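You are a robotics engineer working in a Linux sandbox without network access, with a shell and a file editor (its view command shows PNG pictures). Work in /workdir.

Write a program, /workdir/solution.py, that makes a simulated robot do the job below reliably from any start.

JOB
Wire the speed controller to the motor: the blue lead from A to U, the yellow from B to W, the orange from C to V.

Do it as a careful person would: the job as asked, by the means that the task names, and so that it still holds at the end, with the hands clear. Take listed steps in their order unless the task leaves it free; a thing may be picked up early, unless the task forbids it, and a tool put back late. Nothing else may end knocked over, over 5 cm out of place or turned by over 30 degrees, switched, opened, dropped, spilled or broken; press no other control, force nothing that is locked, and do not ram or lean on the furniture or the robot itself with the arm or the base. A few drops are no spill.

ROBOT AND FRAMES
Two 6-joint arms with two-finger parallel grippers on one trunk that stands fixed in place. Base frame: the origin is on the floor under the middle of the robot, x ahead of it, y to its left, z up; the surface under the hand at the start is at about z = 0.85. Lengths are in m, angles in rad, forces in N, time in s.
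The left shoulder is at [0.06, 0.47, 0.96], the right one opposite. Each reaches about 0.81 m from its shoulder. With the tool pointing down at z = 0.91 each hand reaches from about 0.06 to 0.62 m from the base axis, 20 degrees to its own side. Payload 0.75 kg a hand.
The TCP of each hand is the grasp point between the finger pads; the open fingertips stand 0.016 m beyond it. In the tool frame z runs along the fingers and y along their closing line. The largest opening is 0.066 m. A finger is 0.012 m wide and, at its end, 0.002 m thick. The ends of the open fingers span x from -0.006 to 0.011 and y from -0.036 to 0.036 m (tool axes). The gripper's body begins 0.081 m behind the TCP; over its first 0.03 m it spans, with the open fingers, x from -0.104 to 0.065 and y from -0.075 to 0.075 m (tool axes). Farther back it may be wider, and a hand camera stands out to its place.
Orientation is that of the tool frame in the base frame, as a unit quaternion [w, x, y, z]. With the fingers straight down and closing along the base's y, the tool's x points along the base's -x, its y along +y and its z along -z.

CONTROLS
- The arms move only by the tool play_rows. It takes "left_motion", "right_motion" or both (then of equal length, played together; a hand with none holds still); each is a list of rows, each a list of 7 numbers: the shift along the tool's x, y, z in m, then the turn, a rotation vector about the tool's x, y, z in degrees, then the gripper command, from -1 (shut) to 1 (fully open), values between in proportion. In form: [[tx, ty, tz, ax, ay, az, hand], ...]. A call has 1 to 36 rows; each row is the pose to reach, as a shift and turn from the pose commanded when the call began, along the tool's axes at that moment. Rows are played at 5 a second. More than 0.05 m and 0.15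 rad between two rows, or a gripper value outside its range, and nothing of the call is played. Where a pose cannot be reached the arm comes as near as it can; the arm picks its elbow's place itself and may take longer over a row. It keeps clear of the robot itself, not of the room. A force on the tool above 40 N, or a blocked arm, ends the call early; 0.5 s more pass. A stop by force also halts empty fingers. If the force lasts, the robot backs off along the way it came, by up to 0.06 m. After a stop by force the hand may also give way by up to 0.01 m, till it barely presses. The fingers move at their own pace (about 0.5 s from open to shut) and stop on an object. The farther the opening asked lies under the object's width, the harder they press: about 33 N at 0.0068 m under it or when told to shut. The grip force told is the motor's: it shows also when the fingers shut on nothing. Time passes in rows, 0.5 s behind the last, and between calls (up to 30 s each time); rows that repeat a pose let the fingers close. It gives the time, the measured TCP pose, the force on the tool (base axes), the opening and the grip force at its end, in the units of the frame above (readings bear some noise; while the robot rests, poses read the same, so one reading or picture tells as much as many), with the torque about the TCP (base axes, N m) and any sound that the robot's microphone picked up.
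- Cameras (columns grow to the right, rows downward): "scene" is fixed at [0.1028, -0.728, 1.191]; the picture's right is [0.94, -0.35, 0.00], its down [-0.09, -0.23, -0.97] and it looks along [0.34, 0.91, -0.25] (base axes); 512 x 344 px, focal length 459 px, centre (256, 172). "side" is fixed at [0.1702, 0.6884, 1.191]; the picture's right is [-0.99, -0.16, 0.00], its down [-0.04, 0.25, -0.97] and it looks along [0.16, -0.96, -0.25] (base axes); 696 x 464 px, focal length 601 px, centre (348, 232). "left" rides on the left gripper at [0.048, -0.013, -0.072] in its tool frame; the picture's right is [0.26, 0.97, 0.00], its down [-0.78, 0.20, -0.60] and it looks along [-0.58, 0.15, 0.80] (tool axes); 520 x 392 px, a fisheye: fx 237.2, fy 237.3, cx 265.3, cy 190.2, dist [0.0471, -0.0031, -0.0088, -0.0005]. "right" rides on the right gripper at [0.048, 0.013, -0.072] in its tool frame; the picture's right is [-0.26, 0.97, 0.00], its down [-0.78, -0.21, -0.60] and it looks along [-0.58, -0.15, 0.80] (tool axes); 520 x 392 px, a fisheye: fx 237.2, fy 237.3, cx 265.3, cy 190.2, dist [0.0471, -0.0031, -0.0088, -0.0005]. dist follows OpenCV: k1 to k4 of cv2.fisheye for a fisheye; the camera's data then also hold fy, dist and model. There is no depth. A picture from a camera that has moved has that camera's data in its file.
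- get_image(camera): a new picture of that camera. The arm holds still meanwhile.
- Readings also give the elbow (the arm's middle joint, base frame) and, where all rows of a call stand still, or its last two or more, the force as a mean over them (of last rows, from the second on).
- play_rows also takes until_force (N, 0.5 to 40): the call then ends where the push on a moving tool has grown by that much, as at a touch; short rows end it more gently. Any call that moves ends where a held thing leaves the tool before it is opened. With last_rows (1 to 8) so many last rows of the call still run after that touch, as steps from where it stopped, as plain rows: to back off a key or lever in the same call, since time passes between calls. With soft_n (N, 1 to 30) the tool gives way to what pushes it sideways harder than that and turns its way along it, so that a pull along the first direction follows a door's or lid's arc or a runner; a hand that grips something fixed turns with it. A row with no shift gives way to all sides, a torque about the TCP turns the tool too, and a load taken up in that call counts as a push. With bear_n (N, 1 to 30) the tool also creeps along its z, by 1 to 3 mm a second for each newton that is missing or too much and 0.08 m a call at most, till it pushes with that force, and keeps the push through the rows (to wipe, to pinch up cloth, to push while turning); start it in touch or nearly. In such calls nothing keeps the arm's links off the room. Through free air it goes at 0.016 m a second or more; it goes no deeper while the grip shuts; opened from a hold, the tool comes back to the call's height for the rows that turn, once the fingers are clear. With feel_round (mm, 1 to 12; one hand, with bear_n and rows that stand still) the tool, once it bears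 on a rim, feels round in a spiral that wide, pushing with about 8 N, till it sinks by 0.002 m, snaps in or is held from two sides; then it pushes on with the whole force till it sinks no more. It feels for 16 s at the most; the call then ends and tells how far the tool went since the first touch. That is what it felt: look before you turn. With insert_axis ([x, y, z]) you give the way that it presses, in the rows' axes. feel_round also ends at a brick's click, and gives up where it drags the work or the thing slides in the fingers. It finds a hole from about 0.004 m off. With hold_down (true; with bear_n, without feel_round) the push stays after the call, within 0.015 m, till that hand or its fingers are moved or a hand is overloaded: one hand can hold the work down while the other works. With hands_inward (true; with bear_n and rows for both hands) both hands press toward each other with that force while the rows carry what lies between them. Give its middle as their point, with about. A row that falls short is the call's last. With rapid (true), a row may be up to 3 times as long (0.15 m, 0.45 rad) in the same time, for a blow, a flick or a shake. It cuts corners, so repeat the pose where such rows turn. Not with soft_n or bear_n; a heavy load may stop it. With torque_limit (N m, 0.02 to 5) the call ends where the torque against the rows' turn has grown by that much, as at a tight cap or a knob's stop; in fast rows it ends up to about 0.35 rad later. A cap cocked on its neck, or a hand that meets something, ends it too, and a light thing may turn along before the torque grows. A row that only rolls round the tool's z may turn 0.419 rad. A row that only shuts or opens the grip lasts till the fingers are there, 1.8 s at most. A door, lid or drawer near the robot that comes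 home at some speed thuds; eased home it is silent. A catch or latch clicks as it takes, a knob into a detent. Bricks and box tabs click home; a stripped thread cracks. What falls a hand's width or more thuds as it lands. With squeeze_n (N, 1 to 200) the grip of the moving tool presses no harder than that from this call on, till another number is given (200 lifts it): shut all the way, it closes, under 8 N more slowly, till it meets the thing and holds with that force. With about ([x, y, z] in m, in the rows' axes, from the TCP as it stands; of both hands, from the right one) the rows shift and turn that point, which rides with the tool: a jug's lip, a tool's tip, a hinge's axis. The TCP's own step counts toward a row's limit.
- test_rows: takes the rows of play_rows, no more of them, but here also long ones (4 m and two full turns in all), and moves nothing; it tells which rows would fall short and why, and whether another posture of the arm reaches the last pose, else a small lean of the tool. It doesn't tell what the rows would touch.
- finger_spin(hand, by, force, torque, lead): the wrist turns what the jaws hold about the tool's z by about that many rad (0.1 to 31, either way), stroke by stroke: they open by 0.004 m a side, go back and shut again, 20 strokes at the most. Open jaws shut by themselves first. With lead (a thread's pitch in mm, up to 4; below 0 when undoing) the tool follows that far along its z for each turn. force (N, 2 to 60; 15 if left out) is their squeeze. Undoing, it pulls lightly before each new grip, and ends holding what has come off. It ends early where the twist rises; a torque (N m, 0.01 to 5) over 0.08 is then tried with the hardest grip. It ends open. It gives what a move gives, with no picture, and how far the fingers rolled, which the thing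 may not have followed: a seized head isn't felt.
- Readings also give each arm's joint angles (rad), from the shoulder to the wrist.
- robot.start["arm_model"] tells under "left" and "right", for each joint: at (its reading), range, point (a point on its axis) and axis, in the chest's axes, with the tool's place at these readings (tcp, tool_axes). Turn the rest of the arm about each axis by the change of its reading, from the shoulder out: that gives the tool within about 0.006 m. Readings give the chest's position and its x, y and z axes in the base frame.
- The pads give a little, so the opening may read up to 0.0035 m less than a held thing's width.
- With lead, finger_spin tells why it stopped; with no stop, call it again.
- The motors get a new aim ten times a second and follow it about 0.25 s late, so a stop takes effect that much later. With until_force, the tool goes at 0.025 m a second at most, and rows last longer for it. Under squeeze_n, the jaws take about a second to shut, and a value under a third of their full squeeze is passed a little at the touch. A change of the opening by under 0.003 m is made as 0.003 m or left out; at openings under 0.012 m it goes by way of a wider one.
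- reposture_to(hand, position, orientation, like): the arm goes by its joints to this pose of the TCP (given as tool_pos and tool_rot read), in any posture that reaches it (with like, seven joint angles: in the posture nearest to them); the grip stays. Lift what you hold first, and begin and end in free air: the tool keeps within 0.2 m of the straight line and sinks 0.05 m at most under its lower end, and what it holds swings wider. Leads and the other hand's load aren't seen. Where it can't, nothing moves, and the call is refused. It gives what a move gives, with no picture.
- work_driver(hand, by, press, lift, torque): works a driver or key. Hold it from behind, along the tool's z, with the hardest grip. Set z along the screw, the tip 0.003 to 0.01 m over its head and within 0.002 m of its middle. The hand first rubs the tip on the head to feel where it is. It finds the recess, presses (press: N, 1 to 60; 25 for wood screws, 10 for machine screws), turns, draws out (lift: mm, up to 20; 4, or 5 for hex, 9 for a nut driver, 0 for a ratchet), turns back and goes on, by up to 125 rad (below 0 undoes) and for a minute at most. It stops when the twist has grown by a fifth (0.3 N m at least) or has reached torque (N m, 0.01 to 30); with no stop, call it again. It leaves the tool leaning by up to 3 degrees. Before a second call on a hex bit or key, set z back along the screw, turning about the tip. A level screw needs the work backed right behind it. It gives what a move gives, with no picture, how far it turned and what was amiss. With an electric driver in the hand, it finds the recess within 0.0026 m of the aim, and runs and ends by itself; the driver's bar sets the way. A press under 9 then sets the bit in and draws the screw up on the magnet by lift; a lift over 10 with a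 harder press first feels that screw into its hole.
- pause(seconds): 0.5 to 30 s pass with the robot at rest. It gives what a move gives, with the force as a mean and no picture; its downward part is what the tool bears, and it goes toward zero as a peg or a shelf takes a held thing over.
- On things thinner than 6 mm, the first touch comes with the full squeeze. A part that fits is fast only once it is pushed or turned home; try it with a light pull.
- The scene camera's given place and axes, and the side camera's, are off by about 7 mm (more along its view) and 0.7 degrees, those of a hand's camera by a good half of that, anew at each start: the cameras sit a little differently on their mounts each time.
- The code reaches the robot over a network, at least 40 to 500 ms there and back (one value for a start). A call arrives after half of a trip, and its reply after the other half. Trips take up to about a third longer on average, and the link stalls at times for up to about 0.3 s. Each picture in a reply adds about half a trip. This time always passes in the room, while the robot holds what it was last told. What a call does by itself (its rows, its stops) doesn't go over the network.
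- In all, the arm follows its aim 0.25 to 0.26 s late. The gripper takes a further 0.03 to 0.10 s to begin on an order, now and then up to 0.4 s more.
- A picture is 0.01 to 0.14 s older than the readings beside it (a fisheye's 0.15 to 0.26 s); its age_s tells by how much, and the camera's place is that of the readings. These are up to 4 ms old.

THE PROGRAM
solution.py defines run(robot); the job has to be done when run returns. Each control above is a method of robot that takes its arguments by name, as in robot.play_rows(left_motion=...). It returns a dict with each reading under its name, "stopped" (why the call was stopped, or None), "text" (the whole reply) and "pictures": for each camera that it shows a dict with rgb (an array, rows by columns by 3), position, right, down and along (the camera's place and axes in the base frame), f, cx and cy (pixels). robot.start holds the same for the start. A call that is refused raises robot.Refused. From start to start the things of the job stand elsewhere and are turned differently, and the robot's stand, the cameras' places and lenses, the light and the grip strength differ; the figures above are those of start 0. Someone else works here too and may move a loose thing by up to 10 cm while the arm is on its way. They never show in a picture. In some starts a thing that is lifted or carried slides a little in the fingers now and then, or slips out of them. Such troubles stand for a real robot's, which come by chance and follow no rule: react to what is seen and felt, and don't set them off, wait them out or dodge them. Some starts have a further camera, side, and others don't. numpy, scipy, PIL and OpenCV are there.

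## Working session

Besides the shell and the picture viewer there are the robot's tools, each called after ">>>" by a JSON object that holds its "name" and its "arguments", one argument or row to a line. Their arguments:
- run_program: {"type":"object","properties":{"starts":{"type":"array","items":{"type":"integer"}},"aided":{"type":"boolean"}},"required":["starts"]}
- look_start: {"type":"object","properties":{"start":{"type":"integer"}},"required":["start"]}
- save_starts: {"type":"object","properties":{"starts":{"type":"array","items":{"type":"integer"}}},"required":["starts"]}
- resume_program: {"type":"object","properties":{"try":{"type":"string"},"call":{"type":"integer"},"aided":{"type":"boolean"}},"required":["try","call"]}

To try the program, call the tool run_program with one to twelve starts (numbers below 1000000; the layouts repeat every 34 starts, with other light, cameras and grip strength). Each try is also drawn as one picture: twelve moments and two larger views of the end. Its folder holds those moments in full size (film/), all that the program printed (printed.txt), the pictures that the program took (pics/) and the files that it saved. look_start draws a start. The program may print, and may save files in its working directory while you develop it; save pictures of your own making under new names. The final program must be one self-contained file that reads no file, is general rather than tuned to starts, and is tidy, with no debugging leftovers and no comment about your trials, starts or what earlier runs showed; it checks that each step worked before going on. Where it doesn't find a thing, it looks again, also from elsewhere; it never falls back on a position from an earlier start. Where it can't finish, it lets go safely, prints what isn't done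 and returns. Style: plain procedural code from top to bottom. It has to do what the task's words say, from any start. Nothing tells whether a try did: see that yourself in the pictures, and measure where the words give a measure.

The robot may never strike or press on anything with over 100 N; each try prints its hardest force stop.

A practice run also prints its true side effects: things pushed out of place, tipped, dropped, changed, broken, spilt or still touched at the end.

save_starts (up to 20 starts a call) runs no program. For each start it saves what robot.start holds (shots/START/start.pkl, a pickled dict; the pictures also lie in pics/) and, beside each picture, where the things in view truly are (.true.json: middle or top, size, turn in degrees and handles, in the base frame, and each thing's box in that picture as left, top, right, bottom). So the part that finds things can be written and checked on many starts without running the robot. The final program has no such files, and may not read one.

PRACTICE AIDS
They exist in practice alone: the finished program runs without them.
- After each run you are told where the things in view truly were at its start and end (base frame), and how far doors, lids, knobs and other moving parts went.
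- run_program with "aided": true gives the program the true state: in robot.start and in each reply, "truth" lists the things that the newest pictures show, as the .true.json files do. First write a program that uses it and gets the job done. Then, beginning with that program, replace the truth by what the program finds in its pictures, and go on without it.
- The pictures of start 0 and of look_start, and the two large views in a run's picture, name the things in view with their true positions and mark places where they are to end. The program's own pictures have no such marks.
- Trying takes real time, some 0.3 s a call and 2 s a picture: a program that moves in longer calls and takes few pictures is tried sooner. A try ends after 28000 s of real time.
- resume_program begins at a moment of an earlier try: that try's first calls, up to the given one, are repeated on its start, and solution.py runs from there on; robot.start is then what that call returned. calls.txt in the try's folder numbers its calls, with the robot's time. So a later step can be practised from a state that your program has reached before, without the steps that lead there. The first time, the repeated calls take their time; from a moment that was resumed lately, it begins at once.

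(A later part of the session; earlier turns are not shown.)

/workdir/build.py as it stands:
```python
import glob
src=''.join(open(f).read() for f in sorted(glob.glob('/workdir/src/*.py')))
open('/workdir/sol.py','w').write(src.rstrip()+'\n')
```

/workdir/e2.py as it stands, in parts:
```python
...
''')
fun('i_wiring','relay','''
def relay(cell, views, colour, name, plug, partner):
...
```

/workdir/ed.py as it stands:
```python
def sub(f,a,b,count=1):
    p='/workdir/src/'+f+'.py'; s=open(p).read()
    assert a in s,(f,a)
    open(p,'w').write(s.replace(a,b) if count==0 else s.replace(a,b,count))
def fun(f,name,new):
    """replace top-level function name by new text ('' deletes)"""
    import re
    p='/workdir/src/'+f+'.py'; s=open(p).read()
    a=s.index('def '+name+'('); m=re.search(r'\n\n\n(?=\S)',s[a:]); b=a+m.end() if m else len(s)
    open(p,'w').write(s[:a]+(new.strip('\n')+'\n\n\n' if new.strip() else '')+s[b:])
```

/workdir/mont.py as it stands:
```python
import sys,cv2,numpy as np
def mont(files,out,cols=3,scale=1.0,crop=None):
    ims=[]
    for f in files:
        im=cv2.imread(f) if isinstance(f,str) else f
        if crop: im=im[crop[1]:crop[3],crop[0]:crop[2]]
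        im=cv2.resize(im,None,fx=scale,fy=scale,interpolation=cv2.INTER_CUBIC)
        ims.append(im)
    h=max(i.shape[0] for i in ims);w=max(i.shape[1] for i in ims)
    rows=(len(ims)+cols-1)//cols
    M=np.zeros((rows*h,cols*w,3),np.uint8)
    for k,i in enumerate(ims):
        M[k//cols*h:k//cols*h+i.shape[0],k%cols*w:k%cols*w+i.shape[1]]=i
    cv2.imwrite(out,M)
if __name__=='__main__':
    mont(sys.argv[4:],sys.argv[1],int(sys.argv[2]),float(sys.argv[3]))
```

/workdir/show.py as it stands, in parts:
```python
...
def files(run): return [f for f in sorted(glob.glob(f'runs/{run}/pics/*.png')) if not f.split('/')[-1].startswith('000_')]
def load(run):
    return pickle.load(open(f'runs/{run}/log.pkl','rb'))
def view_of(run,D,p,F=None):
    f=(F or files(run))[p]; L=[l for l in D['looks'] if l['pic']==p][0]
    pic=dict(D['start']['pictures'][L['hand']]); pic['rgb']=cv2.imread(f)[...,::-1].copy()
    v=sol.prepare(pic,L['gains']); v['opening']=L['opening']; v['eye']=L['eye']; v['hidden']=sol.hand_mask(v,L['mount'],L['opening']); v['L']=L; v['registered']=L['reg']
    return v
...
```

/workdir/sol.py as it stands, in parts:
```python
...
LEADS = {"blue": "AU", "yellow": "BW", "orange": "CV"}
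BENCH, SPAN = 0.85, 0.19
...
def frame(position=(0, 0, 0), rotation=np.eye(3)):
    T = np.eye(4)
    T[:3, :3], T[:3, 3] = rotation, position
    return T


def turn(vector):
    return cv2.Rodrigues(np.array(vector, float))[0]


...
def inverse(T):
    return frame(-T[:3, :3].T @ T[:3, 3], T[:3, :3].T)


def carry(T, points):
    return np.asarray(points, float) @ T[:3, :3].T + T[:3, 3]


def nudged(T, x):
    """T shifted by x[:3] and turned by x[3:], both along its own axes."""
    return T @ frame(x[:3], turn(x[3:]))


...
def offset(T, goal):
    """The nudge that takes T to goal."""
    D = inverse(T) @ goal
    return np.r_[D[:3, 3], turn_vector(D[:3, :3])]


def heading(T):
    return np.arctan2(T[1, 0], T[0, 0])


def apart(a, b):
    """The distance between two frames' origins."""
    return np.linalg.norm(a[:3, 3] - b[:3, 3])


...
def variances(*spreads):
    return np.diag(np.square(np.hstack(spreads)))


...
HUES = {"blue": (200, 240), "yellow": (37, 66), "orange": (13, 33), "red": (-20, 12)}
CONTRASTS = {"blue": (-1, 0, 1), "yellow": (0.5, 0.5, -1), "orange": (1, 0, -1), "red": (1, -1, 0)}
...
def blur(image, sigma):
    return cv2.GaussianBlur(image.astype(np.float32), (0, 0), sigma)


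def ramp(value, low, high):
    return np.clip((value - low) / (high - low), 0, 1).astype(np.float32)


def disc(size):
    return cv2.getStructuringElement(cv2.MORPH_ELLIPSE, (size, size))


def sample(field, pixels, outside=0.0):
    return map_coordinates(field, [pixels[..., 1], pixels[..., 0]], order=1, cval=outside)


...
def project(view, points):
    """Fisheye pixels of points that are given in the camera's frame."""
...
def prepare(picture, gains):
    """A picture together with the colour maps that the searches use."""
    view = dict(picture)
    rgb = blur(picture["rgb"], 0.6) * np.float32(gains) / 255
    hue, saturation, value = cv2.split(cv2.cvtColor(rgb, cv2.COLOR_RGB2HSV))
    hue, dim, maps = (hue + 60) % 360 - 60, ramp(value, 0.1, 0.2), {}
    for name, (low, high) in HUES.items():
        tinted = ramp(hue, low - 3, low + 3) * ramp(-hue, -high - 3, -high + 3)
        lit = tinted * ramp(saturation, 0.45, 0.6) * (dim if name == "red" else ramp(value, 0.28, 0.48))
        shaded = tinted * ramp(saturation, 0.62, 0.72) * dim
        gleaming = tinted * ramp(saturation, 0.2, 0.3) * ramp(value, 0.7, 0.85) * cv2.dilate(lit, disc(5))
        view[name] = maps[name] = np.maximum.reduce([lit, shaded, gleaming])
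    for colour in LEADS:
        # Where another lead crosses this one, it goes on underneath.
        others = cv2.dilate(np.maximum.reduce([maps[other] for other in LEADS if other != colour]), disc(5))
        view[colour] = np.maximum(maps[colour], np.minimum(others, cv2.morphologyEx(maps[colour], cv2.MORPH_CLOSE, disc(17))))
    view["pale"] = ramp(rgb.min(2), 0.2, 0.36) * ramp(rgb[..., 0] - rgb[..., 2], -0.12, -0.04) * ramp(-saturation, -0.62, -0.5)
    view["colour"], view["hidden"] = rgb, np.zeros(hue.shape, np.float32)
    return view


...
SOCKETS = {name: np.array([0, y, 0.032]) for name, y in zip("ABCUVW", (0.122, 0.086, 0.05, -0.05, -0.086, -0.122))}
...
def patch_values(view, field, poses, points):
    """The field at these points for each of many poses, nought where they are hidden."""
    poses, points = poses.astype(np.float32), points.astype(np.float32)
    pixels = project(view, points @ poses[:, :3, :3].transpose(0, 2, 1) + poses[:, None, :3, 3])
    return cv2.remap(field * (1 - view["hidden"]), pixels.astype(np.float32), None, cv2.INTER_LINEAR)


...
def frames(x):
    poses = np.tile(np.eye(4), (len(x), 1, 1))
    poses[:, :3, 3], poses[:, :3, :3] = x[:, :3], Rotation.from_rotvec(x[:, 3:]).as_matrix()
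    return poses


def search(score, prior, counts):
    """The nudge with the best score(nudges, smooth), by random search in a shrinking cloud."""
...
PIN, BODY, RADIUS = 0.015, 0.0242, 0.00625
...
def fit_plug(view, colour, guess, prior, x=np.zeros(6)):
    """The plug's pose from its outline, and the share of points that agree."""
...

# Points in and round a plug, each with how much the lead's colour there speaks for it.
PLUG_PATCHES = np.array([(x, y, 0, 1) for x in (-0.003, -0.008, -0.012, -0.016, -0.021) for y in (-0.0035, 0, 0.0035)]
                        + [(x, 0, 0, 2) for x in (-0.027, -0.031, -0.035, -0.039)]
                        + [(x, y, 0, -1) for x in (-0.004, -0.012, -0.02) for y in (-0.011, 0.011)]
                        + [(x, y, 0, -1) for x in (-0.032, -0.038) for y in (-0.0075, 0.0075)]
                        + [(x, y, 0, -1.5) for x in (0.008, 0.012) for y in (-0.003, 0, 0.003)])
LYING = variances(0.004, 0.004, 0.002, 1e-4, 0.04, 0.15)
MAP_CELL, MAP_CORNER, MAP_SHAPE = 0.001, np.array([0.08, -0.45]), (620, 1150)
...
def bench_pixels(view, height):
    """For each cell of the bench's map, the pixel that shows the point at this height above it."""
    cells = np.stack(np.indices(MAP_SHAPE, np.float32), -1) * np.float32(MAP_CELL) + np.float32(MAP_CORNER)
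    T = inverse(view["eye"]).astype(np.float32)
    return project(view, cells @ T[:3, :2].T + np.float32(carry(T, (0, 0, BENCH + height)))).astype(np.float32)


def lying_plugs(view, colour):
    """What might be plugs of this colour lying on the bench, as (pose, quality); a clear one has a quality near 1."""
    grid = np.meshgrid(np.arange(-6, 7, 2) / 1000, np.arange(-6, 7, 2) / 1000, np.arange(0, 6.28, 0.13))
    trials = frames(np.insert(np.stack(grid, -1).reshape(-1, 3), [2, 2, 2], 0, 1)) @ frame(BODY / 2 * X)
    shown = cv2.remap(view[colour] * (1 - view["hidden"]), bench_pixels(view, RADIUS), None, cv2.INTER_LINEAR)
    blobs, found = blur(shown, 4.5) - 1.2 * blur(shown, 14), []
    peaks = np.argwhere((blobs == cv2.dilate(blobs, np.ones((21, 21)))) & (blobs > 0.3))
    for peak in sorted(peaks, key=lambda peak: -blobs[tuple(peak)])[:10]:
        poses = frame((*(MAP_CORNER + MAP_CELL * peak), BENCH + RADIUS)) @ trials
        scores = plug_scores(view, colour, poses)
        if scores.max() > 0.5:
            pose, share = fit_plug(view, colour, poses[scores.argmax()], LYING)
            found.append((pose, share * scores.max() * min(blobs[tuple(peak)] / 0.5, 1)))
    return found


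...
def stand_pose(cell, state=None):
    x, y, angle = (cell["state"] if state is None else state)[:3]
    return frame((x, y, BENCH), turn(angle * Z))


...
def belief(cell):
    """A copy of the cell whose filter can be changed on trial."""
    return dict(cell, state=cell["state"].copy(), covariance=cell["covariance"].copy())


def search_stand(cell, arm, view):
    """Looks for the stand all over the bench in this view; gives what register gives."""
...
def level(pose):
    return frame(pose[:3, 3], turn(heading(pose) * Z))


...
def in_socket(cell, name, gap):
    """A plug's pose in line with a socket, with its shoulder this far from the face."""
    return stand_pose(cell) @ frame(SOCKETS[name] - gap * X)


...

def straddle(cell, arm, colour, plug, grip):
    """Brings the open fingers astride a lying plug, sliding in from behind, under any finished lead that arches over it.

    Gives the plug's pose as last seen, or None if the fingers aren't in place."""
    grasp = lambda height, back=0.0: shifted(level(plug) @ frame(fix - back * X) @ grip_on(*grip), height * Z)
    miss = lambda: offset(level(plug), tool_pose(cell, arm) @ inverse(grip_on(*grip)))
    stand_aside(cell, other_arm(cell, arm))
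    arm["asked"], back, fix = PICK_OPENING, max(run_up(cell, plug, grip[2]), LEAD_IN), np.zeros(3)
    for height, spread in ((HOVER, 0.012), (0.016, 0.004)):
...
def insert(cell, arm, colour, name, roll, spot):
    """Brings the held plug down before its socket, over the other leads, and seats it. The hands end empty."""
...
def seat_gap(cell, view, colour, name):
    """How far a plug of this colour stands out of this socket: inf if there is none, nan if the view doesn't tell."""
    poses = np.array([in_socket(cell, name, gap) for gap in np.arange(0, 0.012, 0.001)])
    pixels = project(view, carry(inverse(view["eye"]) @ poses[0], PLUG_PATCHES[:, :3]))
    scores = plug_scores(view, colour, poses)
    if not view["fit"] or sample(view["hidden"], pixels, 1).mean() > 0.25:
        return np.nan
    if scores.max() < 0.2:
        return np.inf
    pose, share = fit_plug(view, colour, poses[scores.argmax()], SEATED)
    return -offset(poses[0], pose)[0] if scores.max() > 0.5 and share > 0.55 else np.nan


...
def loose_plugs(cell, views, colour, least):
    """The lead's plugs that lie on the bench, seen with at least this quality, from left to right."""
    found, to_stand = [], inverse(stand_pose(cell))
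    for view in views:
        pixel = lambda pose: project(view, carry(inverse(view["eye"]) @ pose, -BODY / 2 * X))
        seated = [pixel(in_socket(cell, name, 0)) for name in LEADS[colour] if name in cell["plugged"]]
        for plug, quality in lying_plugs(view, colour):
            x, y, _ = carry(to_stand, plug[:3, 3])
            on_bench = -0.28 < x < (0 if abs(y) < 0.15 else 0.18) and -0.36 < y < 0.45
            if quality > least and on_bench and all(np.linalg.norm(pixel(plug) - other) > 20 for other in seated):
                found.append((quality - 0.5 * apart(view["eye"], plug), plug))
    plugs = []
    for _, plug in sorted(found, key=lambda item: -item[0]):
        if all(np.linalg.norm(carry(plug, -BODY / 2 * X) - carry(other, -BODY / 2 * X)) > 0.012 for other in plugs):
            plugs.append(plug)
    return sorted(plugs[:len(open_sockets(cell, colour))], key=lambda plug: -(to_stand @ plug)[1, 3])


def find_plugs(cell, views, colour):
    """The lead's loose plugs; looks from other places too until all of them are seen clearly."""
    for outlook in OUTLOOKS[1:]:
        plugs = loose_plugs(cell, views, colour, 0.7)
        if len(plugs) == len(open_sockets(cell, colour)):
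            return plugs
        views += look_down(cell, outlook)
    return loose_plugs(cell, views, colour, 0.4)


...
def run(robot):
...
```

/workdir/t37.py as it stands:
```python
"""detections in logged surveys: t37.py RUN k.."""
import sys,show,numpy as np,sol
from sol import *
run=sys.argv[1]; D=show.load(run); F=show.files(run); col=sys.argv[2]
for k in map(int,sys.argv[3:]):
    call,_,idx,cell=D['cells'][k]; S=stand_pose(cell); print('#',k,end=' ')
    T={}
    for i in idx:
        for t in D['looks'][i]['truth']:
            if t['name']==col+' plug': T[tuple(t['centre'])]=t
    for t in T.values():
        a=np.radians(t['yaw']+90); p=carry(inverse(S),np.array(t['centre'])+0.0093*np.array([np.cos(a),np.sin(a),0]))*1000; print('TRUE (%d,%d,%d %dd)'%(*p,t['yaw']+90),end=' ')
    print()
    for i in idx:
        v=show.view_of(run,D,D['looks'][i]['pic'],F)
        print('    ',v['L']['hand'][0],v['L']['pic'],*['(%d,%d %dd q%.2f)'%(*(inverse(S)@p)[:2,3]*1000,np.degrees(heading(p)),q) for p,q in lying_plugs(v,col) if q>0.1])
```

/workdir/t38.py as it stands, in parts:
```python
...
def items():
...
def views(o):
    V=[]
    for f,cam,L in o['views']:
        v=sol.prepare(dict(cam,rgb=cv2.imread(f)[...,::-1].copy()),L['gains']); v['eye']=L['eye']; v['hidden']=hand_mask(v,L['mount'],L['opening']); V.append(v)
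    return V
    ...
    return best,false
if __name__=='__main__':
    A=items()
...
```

```bash
cd /workdir && sed -i 's/np.cos(heading(p)-np.radians(t\[.yaw.\]+90))>0.9\]/(lambda c:c>0.9 or c<-0.9 and q>0.9)(np.cos(heading(p)-np.radians(t["yaw"]+90)))]/' t38.py && cat > va.py <<'E'
_prepare=prepare
def prepare(picture, gains):
    view = dict(picture)
    rgb = blur(picture["rgb"], 0.6) * np.float32(gains) / 255
    hue, saturation, value = cv2.split(cv2.cvtColor(rgb, cv2.COLOR_RGB2HSV))
    hue, dim, maps = (hue + 60) % 360 - 60, ramp(value, 0.1, 0.2), {}
    for name, (low, high) in HUES.items():
        tinted = ramp(hue, low - 3, low + 3) * ramp(-hue, -high - 3, -high + 3)
        lit = tinted * ramp(saturation, 0.45, 0.6) * (dim if name == "red" else ramp(value, 0.28, 0.48))
        shaded = tinted * ramp(saturation, 0.62, 0.72) * dim
        gleaming = tinted * ramp(saturation, 0.2, 0.3) * ramp(value, 0.7, 0.85) * cv2.dilate(lit, disc(5))
        view[name] = maps[name] = np.maximum.reduce([lit, shaded, gleaming])
        if name in LEADS:
            contrast = rgb @ np.float32(CONTRASTS[name])
            view[name] = maps[name] = maps[name] * ramp(contrast / np.maximum(cv2.dilate(contrast, disc(5)), 0.01), THIN, THIN + 0.3)
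    for colour in LEADS:
        others = cv2.dilate(np.maximum.reduce([maps[other] for other in LEADS if other != colour]), disc(5))
        view[colour] = np.maximum(maps[colour], FILL*np.minimum(others, cv2.morphologyEx(maps[colour], cv2.MORPH_CLOSE, disc(17))))
    view["colour"], view["hidden"] = rgb, np.zeros(hue.shape, np.float32)
    return view
THIN,FILL=0.4,1.0
def patch(xs, ys): return np.array([(x, y, 0) for x in xs for y in ys]) / 1000
PLUG_BODY, PLUG_TAIL = patch((-3, -7.5, -12, -16.5, -21), (-4, 4)), patch((-27, -31, -35, -39), (0,))
PLUG_FLANKS, PLUG_AHEAD = np.vstack([patch((-4, -12, -20), (-10.5, 10.5)), patch((-31, -37), (-7, 7))]), patch((4, 9, 14), (-3, 0, 3))
def plug_scores(view, colour, poses):
    body, tail, flanks, ahead = (patch_values(view, view[colour], inverse(view["eye"]) @ poses, points) for points in (PLUG_BODY, PLUG_TAIL, PLUG_FLANKS, PLUG_AHEAD))
    wide = body.reshape(-1, 5, 2).min(2).mean(1)
    return wide * (0.6 + 0.4 * tail.mean(1)) - 0.5 * flanks.mean(1) - 0.3 * ahead.reshape(-1, 3, 3).max(2).min(1) - 0.1*ahead.mean(1)
def lying_plugs(view, colour):
    grid = np.meshgrid(np.arange(-8, 9, 2) / 1000, np.arange(-8, 9, 2) / 1000, np.arange(0, 6.28, 0.13))
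    trials = frames(np.insert(np.stack(grid, -1).reshape(-1, 3), [2, 2, 2], 0, 1)) @ frame(BODY / 2 * X)
    shown = cv2.remap(view[colour] * (1 - view["hidden"]), bench_pixels(view, RADIUS), None, cv2.INTER_LINEAR)
    blobs, found = blur(cv2.erode(shown, disc(7)), 4), []
    peaks = np.argwhere((blobs == cv2.dilate(blobs, np.ones((17, 17)))) & (blobs > 0.15))
    for peak in sorted(peaks, key=lambda peak: -blobs[tuple(peak)])[:12]:
        poses = frame((*(MAP_CORNER + MAP_CELL * peak), BENCH + RADIUS)) @ trials
        scores = plug_scores(view, colour, poses)
        if scores.max() > 0.3:
            pose, share = fit_plug(view, colour, poses[scores.argmax()], LYING)
            found.append((pose, share * scores.max()))
    return found
E
(cat va.py; echo "FILL=0.6") > vb.py; (cat va.py; echo "THIN=0.25") > vc.py; for v in va vb vc; do echo $v; python3 t38.py $v.py; done
```

```text
va
151 true pct 0,2,5,10,25,50 [0.   0.3  0.46 0.7  0.88 0.97] false 50,75,90,95,98,100 [0.   0.21 0.32 0.35 0.41 0.8 ]
   138 019_start25 orange 145 [0] 0.74 (-29,-5 -56d)
   139 019_start25 orange 152 [0] 0.51 (-70,-40 -108d)
   112 019_start22 orange 123 [0. 1.] 0.2 (-179,45 -139d)
   107 019_start22 orange 69 [0.32 0.48] 0.4 (-82,102 -3d)
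   133 019_start25 orange 104 [0.   0.89] 0 None
   111 019_start22 orange 97 [0.3  0.45] 0.25 (-155,92 -168d)
   109 019_start22 orange 87 [0.36 0.52] 0.3 (-132,98 9d)
   41 019_start12 orange 75 [0.97 0.98] 0.8 (-24,155 -134d)
   127 019_start25 orange 54 [0.46 0.72] 0.24 (-67,122 -1d)
   26 018_start7 orange 37 [0.51 1.  ] 0.27 (-98,27 4d)
vb
151 true pct 0,2,5,10,25,50 [0.   0.28 0.46 0.69 0.88 0.97] false 50,75,90,95,98,100 [0.   0.21 0.31 0.34 0.42 0.8 ]
   138 019_start25 orange 145 [0] 0.79 (-29,-5 -55d)
   139 019_start25 orange 152 [0] 0.51 (-58,-22 -7d)
   112 019_start22 orange 123 [0. 1.] 0.2 (-179,45 -139d)
   107 019_start22 orange 69 [0.32 0.48] 0.42 (-82,102 -3d)
   109 019_start22 orange 87 [0.28 0.52] 0.3 (-132,98 9d)
   133 019_start25 orange 104 [0.   0.89] 0 None
   111 019_start22 orange 97 [0.28 0.45] 0.25 (-155,92 -168d)
   41 019_start12 orange 75 [0.97 0.98] 0.8 (-24,155 -134d)
   127 019_start25 orange 54 [0.45 0.73] 0.25 (-67,122 -1d)
   26 018_start7 orange 37 [0.51 1.  ] 0.27 (-98,27 4d)
vc
151 true pct 0,2,5,10,25,50 [0.   0.42 0.52 0.68 0.88 0.95] false 50,75,90,95,98,100 [0.23 0.36 0.46 0.53 0.64 0.85]
   138 019_start25 orange 145 [0] 0.72 (-29,-5 -55d)
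   139 019_start25 orange 152 [0] 0.58 (-64,-17 72d)
   112 019_start22 orange 123 [0.29 0.96] 0.37 (-87,94 29d)
   131 019_start25 orange 82 [0.96 0.61] 0.64 (-82,93 -23d)
   107 019_start22 orange 69 [0.4 0.5] 0.42 (-82,101 -3d)
   129 019_start25 orange 60 [0.95 0.64] 0.64 (-82,93 -23d)
   104 019_start22 orange 43 [0.49 0.89] 0.45 (-81,100 11d)
   26 018_start7 orange 37 [0.5  0.99] 0.45 (-98,27 4d)
   126 019_start25 orange 42 [0.96 0.84] 0.78 (-136,7 -104d)
   41 019_start12 orange 75 [0.93 0.96] 0.85 (-24,155 -134d)
```

```bash
cd /workdir && cat > t39.py <<'E'
import sys,t38,sol,numpy as np,cv2
from sol import *
from mont import mont
if sys.argv[1]!='-': exec(open(sys.argv[1]).read(),sol.__dict__)
A=t38.items(); ims=[]
for a in sys.argv[2:]:
    k,x,y=map(int,a.split(',')); o=A[k]
    for v in t38.views(o):
        c=project(v,carry(inverse(v['eye'])@stand_pose(o['cell']),(x/1000,y/1000,0.006))).astype(int); x0,y0=max(c[0]-35,0),max(c[1]-35,0)
        for im in ((np.clip(v['colour'],0,1)[...,::-1]*255),np.dstack([v[o['col']]*255,v[o['col']]*255,v[o['col']]*255])*(1-0.5*v['hidden'][...,None])):
            ims.append(cv2.resize(im[y0:y0+70,x0:x0+70].astype(np.uint8),(245,245),interpolation=cv2.INTER_CUBIC))
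mont(ims,'v/a.png',4)
E
python3 t39.py va.py 41,-24,155 112,-95,90 133,-85,115
```

```text
(no output)
```

View /workdir/v/a.png

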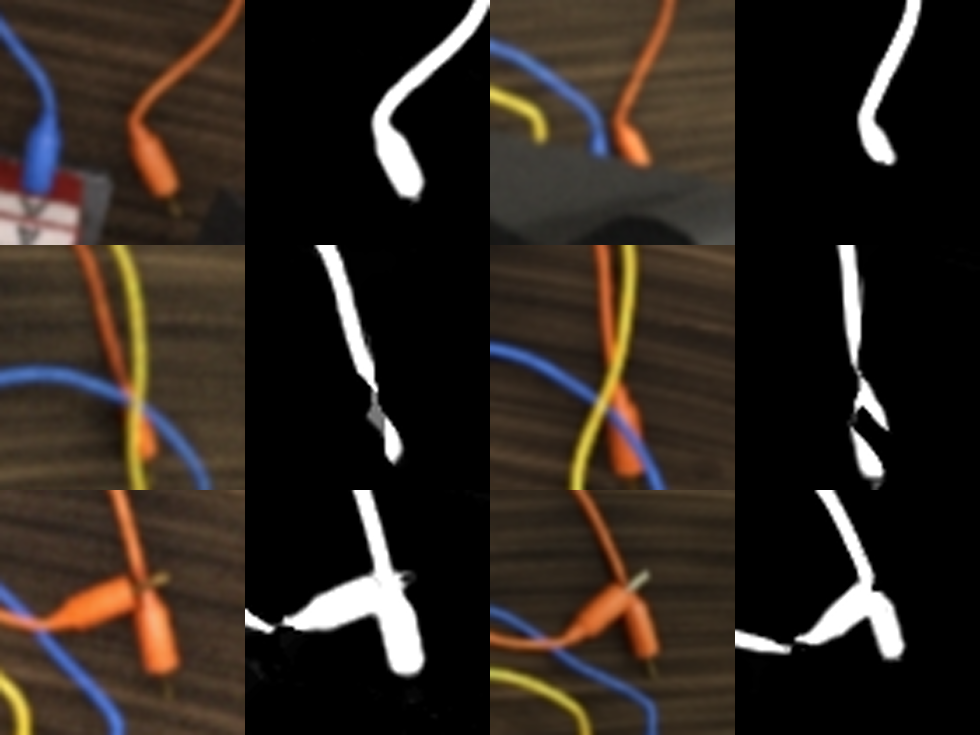

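```bash
cd /workdir && python3 show.py 019_start12 70 75 76 -c 3 -s 1.0; python3 t37.py 019_start12 orange 7 8 9 | cut -c1-200
```

```text
# 7 TRUE (0,179,6 72d) TRUE (-59,-39,6 -58d) 
     l 70 (9,76 -94d q0.40) (-3,182 72d q0.88) (-58,-35 -58d q0.80) (-60,-34 -58d q0.70) (-103,24 -66d q0.39) (-96,129 62d q0.25) (-118,100 91d q0.25) (-60,148 34d q0.23) (-85,139 -171d q0.23) (-35,14
     r 71 (-1,182 71d q0.91) (-11,155 -108d q0.90) (-51,-28 -42d q0.57) (174,-97 106d q0.31) (-50,142 20d q0.50) (-102,25 -65d q0.39) (-109,95 -123d q0.40) (-79,5 121d q0.32) (-112,86 83d q0.34)
# 8 TRUE (5,174,6 37d) TRUE (-113,43,6 -59d) 
     l 75 (11,77 -88d q0.38) (-114,46 -58d q0.99) (0,178 38d q0.96) (93,-61 -162d q0.31) (-69,186 0d q0.31) (-136,185 -176d q0.26) (-120,190 39d q0.24) (-166,138 -121d q0.25) (-78,190 141d q0.28) (-16
     r 76 (-114,45 -57d q0.92) (-3,178 47d q0.77) (-135,173 52d q0.43) (-130,180 -177d q0.33) (-77,182 146d q0.39) (-145,88 -69d q0.35) (-157,135 103d q0.43) (174,-97 105d q0.22)
# 9 TRUE (-131,96,6 72d) TRUE (-127,-7,6 30d) 
     l 81 (14,84 5d q0.51) (-132,97 74d q0.96) (-126,-6 32d q0.93) (-209,-44 -164d q0.35) (93,-61 -162d q0.30) (-230,38 -155d q0.19) (-194,-44 -154d q0.22) (-169,-35 -137d q0.17) (-188,51 -168d q0.24)
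     r 82 (-125,-6 31d q0.87) (-131,95 73d q0.90) (174,-97 106d q0.26) (-211,47 -167d q0.31) (-215,-43 -168d q0.22) (-175,60 26d q0.36) (-126,-7 31d q0.56) (-161,-34 8d q0.27)
```

View /workdir/v/a.png

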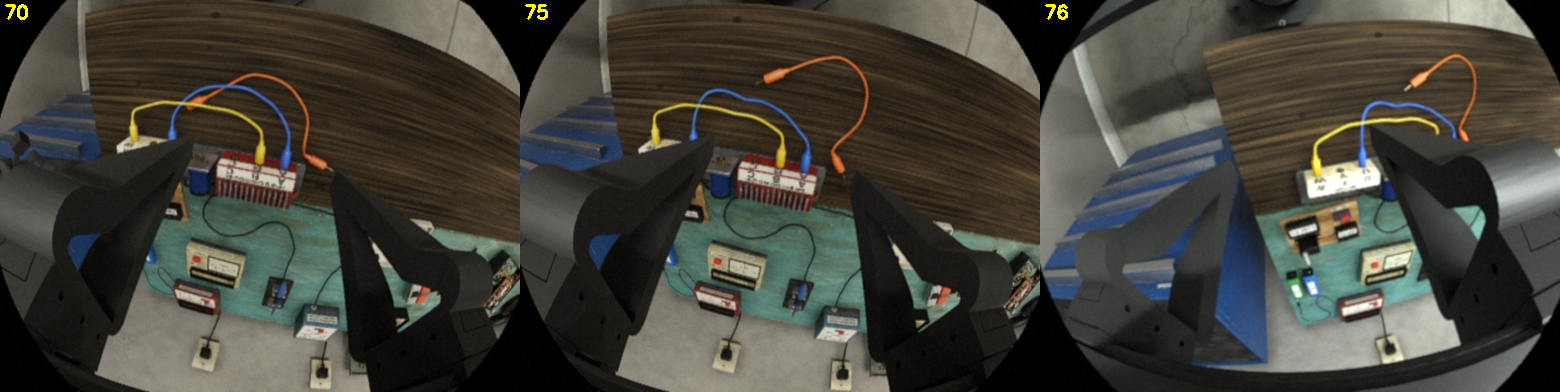

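```bash
cd /workdir && python3 top.py 019_start12 0 1 2 3 4 5 019_start20 1 2 3 019_start5 1 2 3
```

```text
(no output)
```

View /workdir/v/a.png

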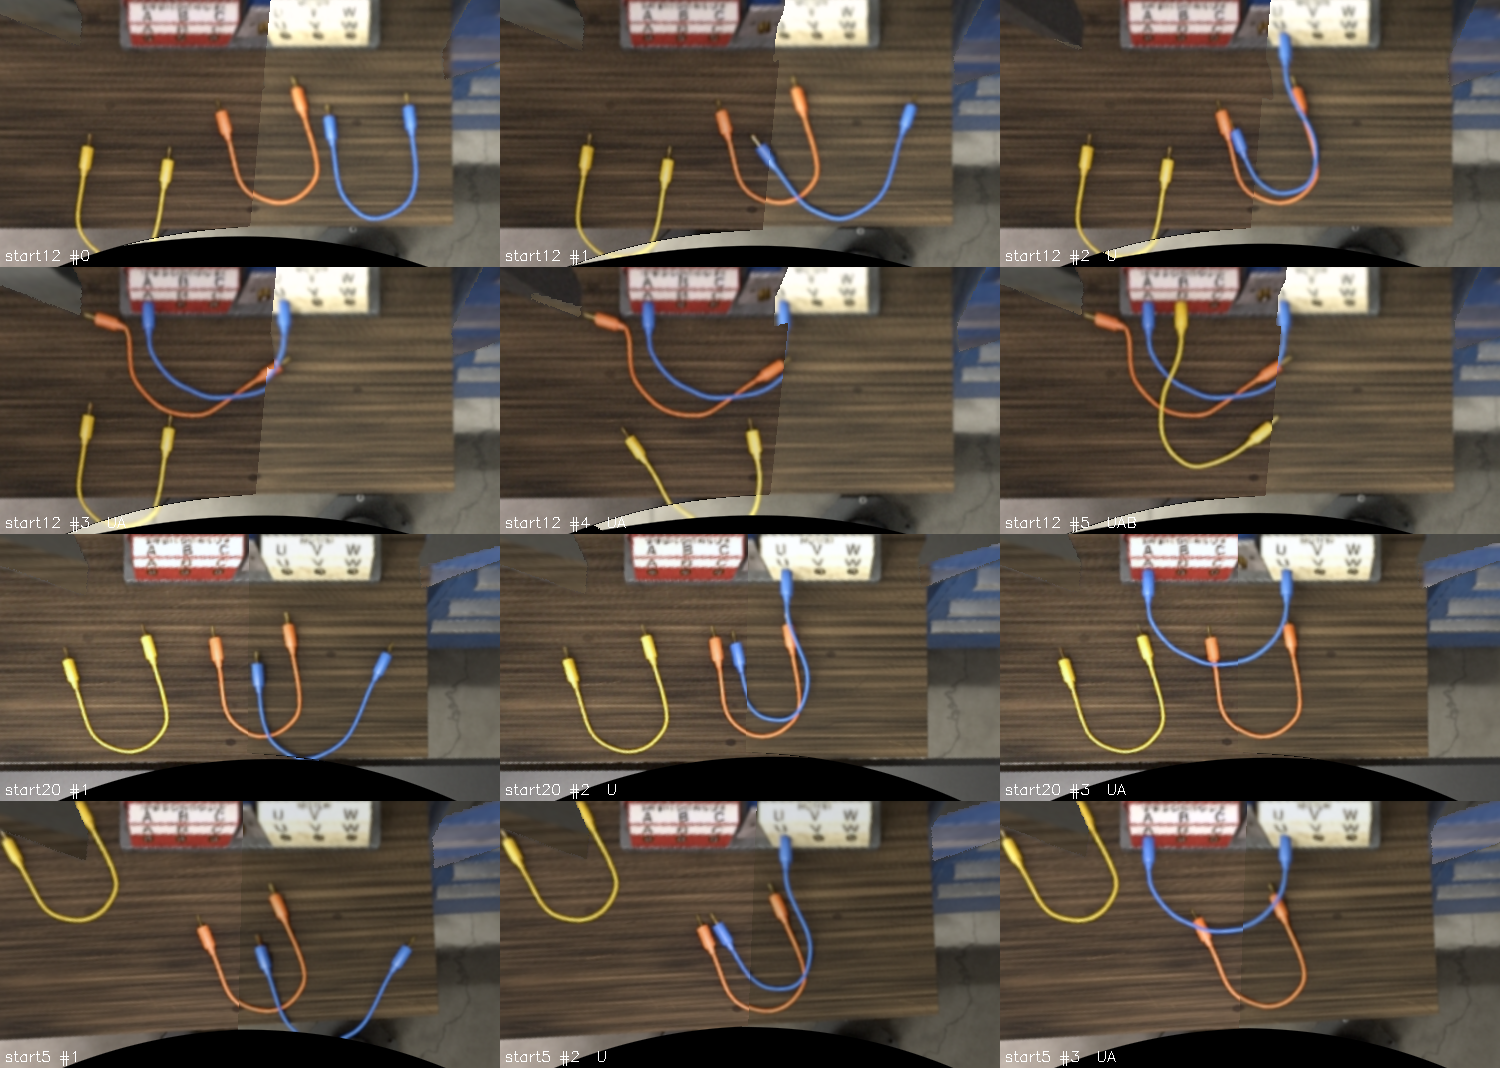

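```bash
cd /workdir && python3 - <<'E'
s=open('va.py').read()
s=s.replace("""        if name in LEADS:
            contrast = rgb @ np.float32(CONTRASTS[name])
            view[name] = maps[name] = maps[name] * ramp(contrast / np.maximum(cv2.dilate(contrast, disc(5)), 0.01), THIN, THIN + 0.3)
""","")
s=s.replace("        view[colour] = np.maximum(maps[colour], FILL*","""        contrast = rgb @ np.float32(CONTRASTS[colour])
        bare = maps[colour] * ramp(contrast / np.maximum(cv2.dilate(contrast, disc(5)), 0.01), THIN, THIN + 0.3)
        view[colour] = np.maximum(bare, FILL*""")
s=s.replace("            found.append((pose, share * scores.max()))","""            covered = sample(view["hidden"], project(view, carry(inverse(view["eye"]) @ pose, PLUG_FLANKS)), 1).mean()
            found.append((pose, share * scores.max() * (1 - covered)))""").replace("(17, 17)","(13, 13)")
open('vd.py','w').write(s); open('ve.py','w').write(s.replace("disc(17)","disc(23)")+"FILL=0.85\n")
E
for v in vd ve; do echo $v; python3 t38.py $v.py; done
```

```text
vd
151 true pct 0,2,5,10,25,50 [0.   0.32 0.46 0.67 0.88 0.96] false 50,75,90,95,98,100 [0.   0.22 0.34 0.42 0.49 0.6 ]
   139 019_start25 orange 152 [0] 0.6 (-65,-14 76d)
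   138 019_start25 orange 145 [0] 0.45 (-60,-2 -108d)
   112 019_start22 orange 123 [0. 1.] 0.27 (-87,95 30d)
   127 019_start25 orange 54 [0.44 0.68] 0.59 (-66,151 26d)
   107 019_start22 orange 69 [0.32 0.42] 0.4 (-82,102 -3d)
   133 019_start25 orange 104 [0.   0.89] 0 None
   111 019_start22 orange 97 [0.51 0.44] 0.37 (-131,97 11d)
   26 018_start7 orange 37 [0.51 1.  ] 0.27 (-98,27 4d)
   29 018_start7 orange 70 [0.48 0.99] 0.2 (-99,26 4d)
   149 019_start5 orange 78 [0.3  0.97] 0 None
ve
151 true pct 0,2,5,10,25,50 [0.   0.31 0.46 0.68 0.88 0.96] false 50,75,90,95,98,100 [0.   0.22 0.33 0.4  0.47 0.71]
   138 019_start25 orange 145 [0] 0.71 (-29,-6 -55d)
   139 019_start25 orange 152 [0] 0.55 (-57,-22 -7d)
   107 019_start22 orange 69 [0.38 0.41] 0.4 (-82,102 -3d)
   133 019_start25 orange 104 [0.   0.89] 0 None
   112 019_start22 orange 123 [0.31 1.  ] 0.26 (-180,43 -138d)
   111 019_start22 orange 97 [0.44 0.43] 0.33 (-131,97 11d)
   127 019_start25 orange 54 [0.44 0.68] 0.26 (-89,123 -5d)
   109 019_start22 orange 87 [0.51 0.52] 0.28 (-136,98 15d)
   26 018_start7 orange 37 [0.51 1.  ] 0.27 (-98,27 4d)
   29 018_start7 orange 70 [0.48 0.99] 0.2 (-99,26 4d)
```

```bash
cd /workdir && cat > e3.py <<'E'
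from ed import *
sub('b_pictures','''        # Where another lead crosses this one, it goes on underneath.
        others = cv2.dilate(np.maximum.reduce([maps[other] for other in LEADS if other != colour]), disc(5))
        view[colour] = np.maximum(maps[colour], np.minimum(others, cv2.morphologyEx(maps[colour], cv2.MORPH_CLOSE, disc(17))))
''','''        # A lead ends where its colour has fallen to half, and it goes on underneath where another one crosses it.
        contrast = rgb @ np.float32(CONTRASTS[colour])
        bare = maps[colour] * ramp(contrast / np.maximum(cv2.dilate(contrast, disc(5)), 0.01), 0.4, 0.7)
        others = cv2.dilate(np.maximum.reduce([maps[other] for other in LEADS if other != colour]), disc(5))
        view[colour] = np.maximum(bare, 0.85 * np.minimum(others, cv2.morphologyEx(maps[colour], cv2.MORPH_CLOSE, disc(23))))
''')
s=open('src/d_plugs.py').read()
a=s.index('# Points in and round a plug'); b=s.index('LYING =')
s=s[:a]+'''def lattice(xs, ys):
    return np.array([(x, y, 0) for x in xs for y in ys]) / 1000


# Points at which a plug's colour shows, on its body and its tail, and at which it doesn't, beside it and ahead of it.
ON_BODY, ON_TAIL = lattice((-3, -7.5, -12, -16.5, -21), (-4, 4)), lattice((-27, -31, -35, -39), (0,))
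BESIDE = np.vstack([lattice((-4, -12, -20), (-10.5, 10.5)), lattice((-31, -37), (-7, 7))])
AHEAD = lattice((4, 9, 14), (-3, 0, 3))
'''+s[b:]
open('src/d_plugs.py','w').write(s)
fun('d_plugs','plug_scores','''
def plug_scores(view, colour, poses):
    """How much each of these poses looks like a plug, 1 at best. A cord is too thin, and it goes on ahead."""
    poses = inverse(view["eye"]) @ poses
    body, tail, beside, ahead = (patch_values(view, view[colour], poses, points) for points in (ON_BODY, ON_TAIL, BESIDE, AHEAD))
    wide, goes_on = body.reshape(-1, 5, 2).min(2).mean(1), ahead.reshape(-1, 3, 3).max(2).min(1)
    return wide * (0.6 + 0.4 * tail.mean(1)) - 0.5 * beside.mean(1) - 0.3 * goes_on - 0.1 * ahead.mean(1)


def hidden_share(view, plug):
    """How much of a plug's outline the hand hides."""
    return sample(view["hidden"], project(view, carry(inverse(view["eye"]) @ plug, BESIDE)), 1).mean()
''')
sub('d_plugs','np.arange(-6, 7, 2) / 1000, np.arange(-6, 7, 2) / 1000','np.arange(-8, 9, 2) / 1000, np.arange(-8, 9, 2) / 1000')
sub('d_plugs','blobs, found = blur(shown, 4.5) - 1.2 * blur(shown, 14), []','blobs, found = blur(cv2.erode(shown, disc(7)), 4), []')
sub('d_plugs','np.ones((21, 21)))) & (blobs > 0.3))','np.ones((13, 13)))) & (blobs > 0.15))')
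sub('d_plugs','[:10]:','[:14]:')
sub('d_plugs','scores.max() > 0.5:','scores.max() > 0.3:')
sub('d_plugs','share * scores.max() * min(blobs[tuple(peak)] / 0.5, 1)))','share * scores.max() * (1 - hidden_share(view, pose)) ** 2))')
sub('i_wiring','''    pixels = project(view, carry(inverse(view["eye"]) @ poses[0], PLUG_PATCHES[:, :3]))
''','')
sub('i_wiring','sample(view["hidden"], pixels, 1).mean() > 0.25','hidden_share(view, poses[0]) > 0.35')
sub('i_wiring','loose_plugs(cell, views, colour, 0.7)','loose_plugs(cell, views, colour, 0.58)')
sub('i_wiring','loose_plugs(cell, views, colour, 0.4)','loose_plugs(cell, views, colour, 0.28)')
sub('i_wiring','- carry(other, -BODY / 2 * X)) > 0.012','- carry(other, -BODY / 2 * X)) > 0.014')
E
python3 e3.py && python3 build.py && cat > t40.py <<'E'
"""refind + seat_gap on logged looks"""
import glob,show,numpy as np,sol,cv2
from sol import *
from multiprocessing import Pool
def one(d):
    cv2.setNumThreads(1); run=d[5:]; D=show.load(run); F=show.files(run); R=[]; G=[]
    for L in D['looks']:
        if L['by']=='straddle' and L['fits'] and L['truth']:
            col,pose,share=L['fits'][-1]; v=show.view_of(run,D,L['pic'],F)
            t=min([t for t in L['truth'] if t['name']==col+' plug'],key=lambda t:np.linalg.norm(t['centre']-pose[:3,3]),default=None)
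            if t is None or share<0.33 or abs(np.cos(heading(pose)-np.radians(t['yaw']+90)))<0.95: continue
            guess=level(pose)@frame((0.002,-0.002,0),turn(0.05*Z))
            x,best=search(lambda x,s:plug_scores(v,col,guess@frames(x)),variances(.004,.004,1e-4,1e-4,1e-4,.08),(1500,500,300))
            p,sh=fit_plug(v,col,nudged(guess,x),LYING)
            R.append((best,sh,share,np.linalg.norm((p-pose)[:2,3])*1000,L['pic'],int(run.split('start')[1])))
    for call,_,idx,cell in D['cells'][::2]:
        V=[show.view_of(run,D,D['looks'][i]['pic'],F) for i in idx]
        for v in V: v['fit']=1
        for col,names in LEADS.items():
            for n in names:
                v=min(V,key=lambda v:apart(v['eye'],in_socket(cell,n,0))); P=np.array([in_socket(cell,n,g) for g in np.arange(0,.012,.001)])
                G.append((n in cell['plugged'],plug_scores(v,col,P).max(),seat_gap(cell,v,col,n)*1000,hidden_share(v,P[0]),'ABCUVW'.index(n),v['L']['pic'],int(run.split('start')[1])))
    return R,G
if __name__=='__main__':
    np.set_printoptions(precision=2,suppress=True,linewidth=200)
    O=Pool(2).map(one,sorted(glob.glob('runs/019*')),1); R=np.array(sum([o[0] for o in O],[])); G=np.array(sum([o[1] for o in O],[]))
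    print(len(R),'best',np.percentile(R[:,0],[0,2,5,10,50]),'sum',np.percentile(R[:,0]+R[:,1],[0,2,5,10,50]),'dist',np.percentile(R[:,3],[50,90,98,100])); print(R[np.argsort(R[:,0])[:6]])
    P=G[G[:,0]>0]; E=G[G[:,0]==0]
    print('plugged',len(P),'score',np.percentile(P[:,1],[0,2,5,10,50]),'gap',np.nanpercentile(np.minimum(P[:,2],99),[0,5,50,90,95,100]),'nan',np.isnan(P[:,2]).sum()); print(P[np.argsort(P[:,1])[:6]])
    print('empty',len(E),np.percentile(E[:,1],[50,90,98,100]),np.isnan(E[:,2]).sum(),np.isfinite(E[:,2]).sum()); print(E[np.argsort(-E[:,1])[:3]])
E
time python3 t40.py
```

```text
403 best [0.01 0.12 0.28 0.63 0.96] sum [0.62 0.9  1.18 1.43 1.93] dist [ 0.34  1.42  5.15 13.79]
[[ 0.01  0.75  0.35  8.92 37.   22.  ]
 [ 0.03  0.85  0.65  0.2  32.   25.  ]
 [ 0.05  0.81  0.71  1.43 35.   25.  ]
 [ 0.05  0.83  0.48  5.15 26.   25.  ]
 [ 0.07  0.88  0.85  0.83 31.   25.  ]
 [ 0.08  0.9   0.35 10.87 36.   22.  ]]
plugged 122 score [-0.15  0.33  0.6   0.65  0.89] gap [-0.29  0.13  1.2   2.26  2.46 99.  ] nan 2
[[  1.    -0.15    inf   0.     3.    43.     2.  ]
 [  1.     0.18    inf   0.     3.    54.    25.  ]
 [  1.     0.31    nan   0.     3.    25.     5.  ]
 [  1.     0.35    nan   0.     3.    70.    25.  ]
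 [  1.     0.56   2.59   0.     3.    42.    12.  ]
 [  1.     0.57   1.39   0.     3.   106.    20.  ]]
empty 244 [0.   0.   0.01 0.81] 1 2
[[  0.     0.81   2.64   0.     2.   153.    22.  ]
 [  0.     0.59   1.62   0.     3.    55.     2.  ]
 [  0.     0.01    inf   0.     2.    25.    12.  ]]
real	0m29.866s
user	0m55.762s
sys	0m0.514s
```

```bash
cd /workdir && cat > t41.py <<'E'
import show,numpy as np,cv2
from sol import *
from mont import mont
ims=[]
for run,p,name in (('019_start22',37,None),('019_start25',32,None),('019_start25',31,None),('019_start2',43,'U'),('019_start25',54,'U'),('019_start5',25,'U')):
    D=show.load(run); v=show.view_of(run,D,p); L=v['L']
    pose=L['stand']@frame(SOCKETS[name]) if name else L['fits'][-1][1]; col='blue' if name else L['fits'][-1][0]
    c=project(v,carry(inverse(v['eye'])@pose,-0.012*X)).astype(int); h=30 if name else 60; x0,y0=c-h; s=250/(2*h)
    for im in (np.clip(v['colour'],0,1)[...,::-1]**0.8*255,np.dstack([v[col]*255]*3)*(1-0.5*v['hidden'][...,None])):
        im=cv2.resize(im[y0:y0+2*h,x0:x0+2*h].astype(np.uint8),(250,250),interpolation=cv2.INTER_CUBIC)
        for u in project(v,carry(inverse(v['eye'])@pose,np.vstack([ON_BODY,ON_TAIL]))): cv2.circle(im,tuple(((u-[x0,y0]+.5)*s).astype(int).tolist()),2,(0,0,255),-1)
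        ims.append(im)
    print(L['reg'],L['surprise'],L['possible'])
mont(ims,'v/a.png',6)
E
python3 t41.py
```

```text
1.0 0.3187955538766295 27
1.0 1.4476056976694385 82
1.0 2.7698842912506874 74
0.8166666666666667 2.02940815439819 60
1.0 0.27608708102558144 61
1.0 0.5946251951573207 62
```

View /workdir/v/a.png

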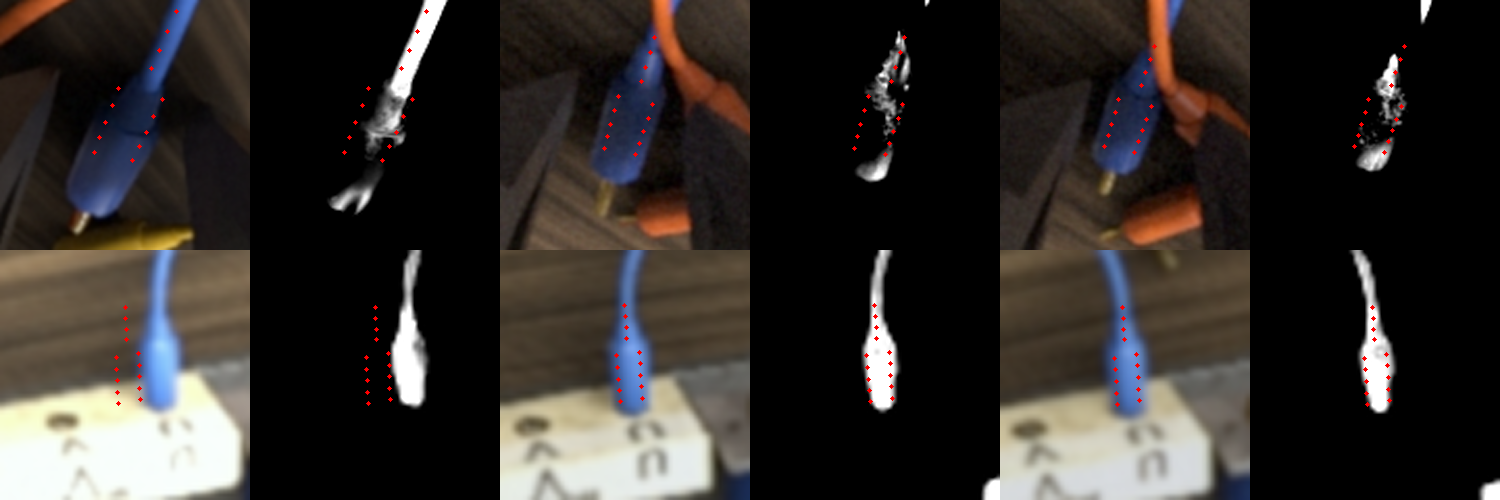

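```bash
cd /workdir && cat > e4.py <<'E'
from ed import *
sub('b_pictures','shaded = tinted * ramp(saturation, 0.62, 0.72) * dim','shaded = tinted * ramp(saturation + 0.27 * (name == "blue"), 0.62, 0.72) * dim')
sub('i_wiring','''    poses = np.array([in_socket(cell, name, gap) for gap in np.arange(0, 0.012, 0.001)])
    scores = plug_scores(view, colour, poses)
    if not view["fit"] or hidden_share(view, poses[0]) > 0.35:''','''    seated = in_socket(cell, name, 0)
    poses = np.array([seated @ frame(shift) for shift in lattice(range(0, -12, -1), range(-3, 4))])
    scores = plug_scores(view, colour, poses)
    if not view["fit"] or hidden_share(view, seated) > 0.35:''')
sub('i_wiring','return -offset(poses[0], pose)[0]','return -offset(seated, pose)[0]')
E
python3 e4.py && python3 build.py && python3 t40.py; cat > t42.py <<'E'
import show,numpy as np,copy,sol
from sol import *
np.set_printoptions(precision=1,suppress=True,linewidth=200)
D=show.load('019_start2')
for L in D['looks']:
    if 35<=L['pic']<=50:
        st=[t for t in L['truth'] if t['name']=='motor test stand']
        print(L['pic'],L['hand'][0],L['by'],'fit %.2f/%d s%.0f'%(L['reg'],L['possible'],L['surprise']),L['state'][:3]*1000,np.sqrt(np.diag(L['cov'])[:3])*1000,*[(t['centre'][:2],t['yaw']) for t in st])
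cell=[c for c in D['cells'] if D['looks'][c[2][1]]['pic']==43][0][3]; v=show.view_of('019_start2',D,43); arm=cell['arms'][1]
m=belief(cell); print(search_stand(m,arm,v),m['state'][:3]*1000,v['share'],v['possible'],v['surprise'])
E
python3 t42.py
```

```text
403 best [0.2  0.4  0.63 0.73 0.99] sum [0.62 1.16 1.41 1.56 1.96] dist [ 0.37  1.59  5.78 13.79]
[[  0.2    0.94   0.94   0.36  49.    16.  ]
 [  0.23   0.98   0.98   0.47  35.    16.  ]
 [  0.25   1.     0.52  13.79 160.    25.  ]
 [  0.27   0.35   0.44   0.75 102.    25.  ]
 [  0.34   0.62   0.62   0.95  29.    12.  ]
 [  0.35   0.56   0.65   0.68  57.    25.  ]]
plugged 122 score [-0.15  0.46  0.68  0.76  0.94] gap [-0.42  0.14  1.13  2.2   2.4  99.  ] nan 0
[[  1.    -0.15    inf   0.     3.    43.     2.  ]
 [  1.     0.26   0.17   0.     3.    54.    25.  ]
 [  1.     0.45   0.23   0.     3.    70.    25.  ]
 [  1.     0.46   0.6    0.     3.    25.     5.  ]
 [  1.     0.65   0.82   0.     4.   132.    16.  ]
 [  1.     0.67   1.3    0.     3.   106.    20.  ]]
empty 244 [0.   0.   0.01 0.81] 1 2
[[  0.     0.81   2.36   0.     2.   153.    22.  ]
 [  0.     0.77   1.5    0.     3.    55.     2.  ]
 [  0.     0.01    inf   0.     2.    25.    12.  ]]
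35 r look_from fit 1.00/62 s1 [502.3  81.6 -36.8] [ 3.1  3.1 11.5] ([0.53, 0.078], -92.0)
36 l look_from fit 0.94/106 s1 [500.6  81.2 -32.2] [2.8 2.8 9.4] ([0.53, 0.078], -92.0)
37 l look_from fit 0.96/99 s3 [501.2  80.1 -32.4] [2.7 2.8 8.8] ([0.53, 0.078], -92.0)
38 r look_from fit 1.00/60 s2 [501.3  80.  -33.1] [2.6 2.7 8.4] ([0.53, 0.078], -92.0)
39 l straddle fit 0.79/39 s0 [501.9  79.9 -34.1] [2.6 2.7 8.2] ([0.53, 0.078], -92.0)
40 l straddle fit 0.87/31 s1 [502.6  80.  -35. ] [2.5 2.7 8.1] ([0.53, 0.078], -92.0)
41 l straddle fit 0.93/27 s1 [502.8  80.2 -34.7] [2.5 2.6 8. ] ([0.53, 0.078], -92.0)
42 l look_from fit 0.97/108 s1 [502.2  79.4 -33.9] [2.6 2.7 8.6] ([0.53, 0.078], -92.0)
43 r look_from fit 0.82/60 s2 [502.4  79.2 -34.9] [2.5 2.6 8. ] ([0.53, 0.078], -92.0)
44 l look_from fit 0.96/99 s2 [502.7  78.6 -34.6] [2.4 2.6 7.7] ([0.53, 0.078], -92.0)
45 r look_from fit 1.00/60 s4 [502.5  78.4 -35.4] [2.4 2.6 7.5] ([0.53, 0.078], -92.0)
46 r look_from fit 0.86/130 s1 [501.9  78.2 -38.8] [2.4 2.4 6.5] ([0.53, 0.078], -92.0)
47 l look_from fit 0.96/126 s1 [502.5  78.3 -42.3] [2.2 2.3 5.6] ([0.53, 0.078], -92.0)
48 l straddle fit 0.98/87 s6 [502.   78.9 -42.3] [2.1 2.3 5.4] ([0.53, 0.078], -92.0)
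49 l look_from fit 0.96/114 s1 [501.7  78.4 -40.6] [2.3 2.4 6.7] ([0.53, 0.078], -92.0)
50 r look_from fit 0.94/66 s1 [502.   78.7 -39.9] [2.2 2.3 6.3] ([0.53, 0.078], -92.0)
0.8166666666666667 [502.4  79.2 -34.6] 0.8166666666666667 60 0.643098110310324
```

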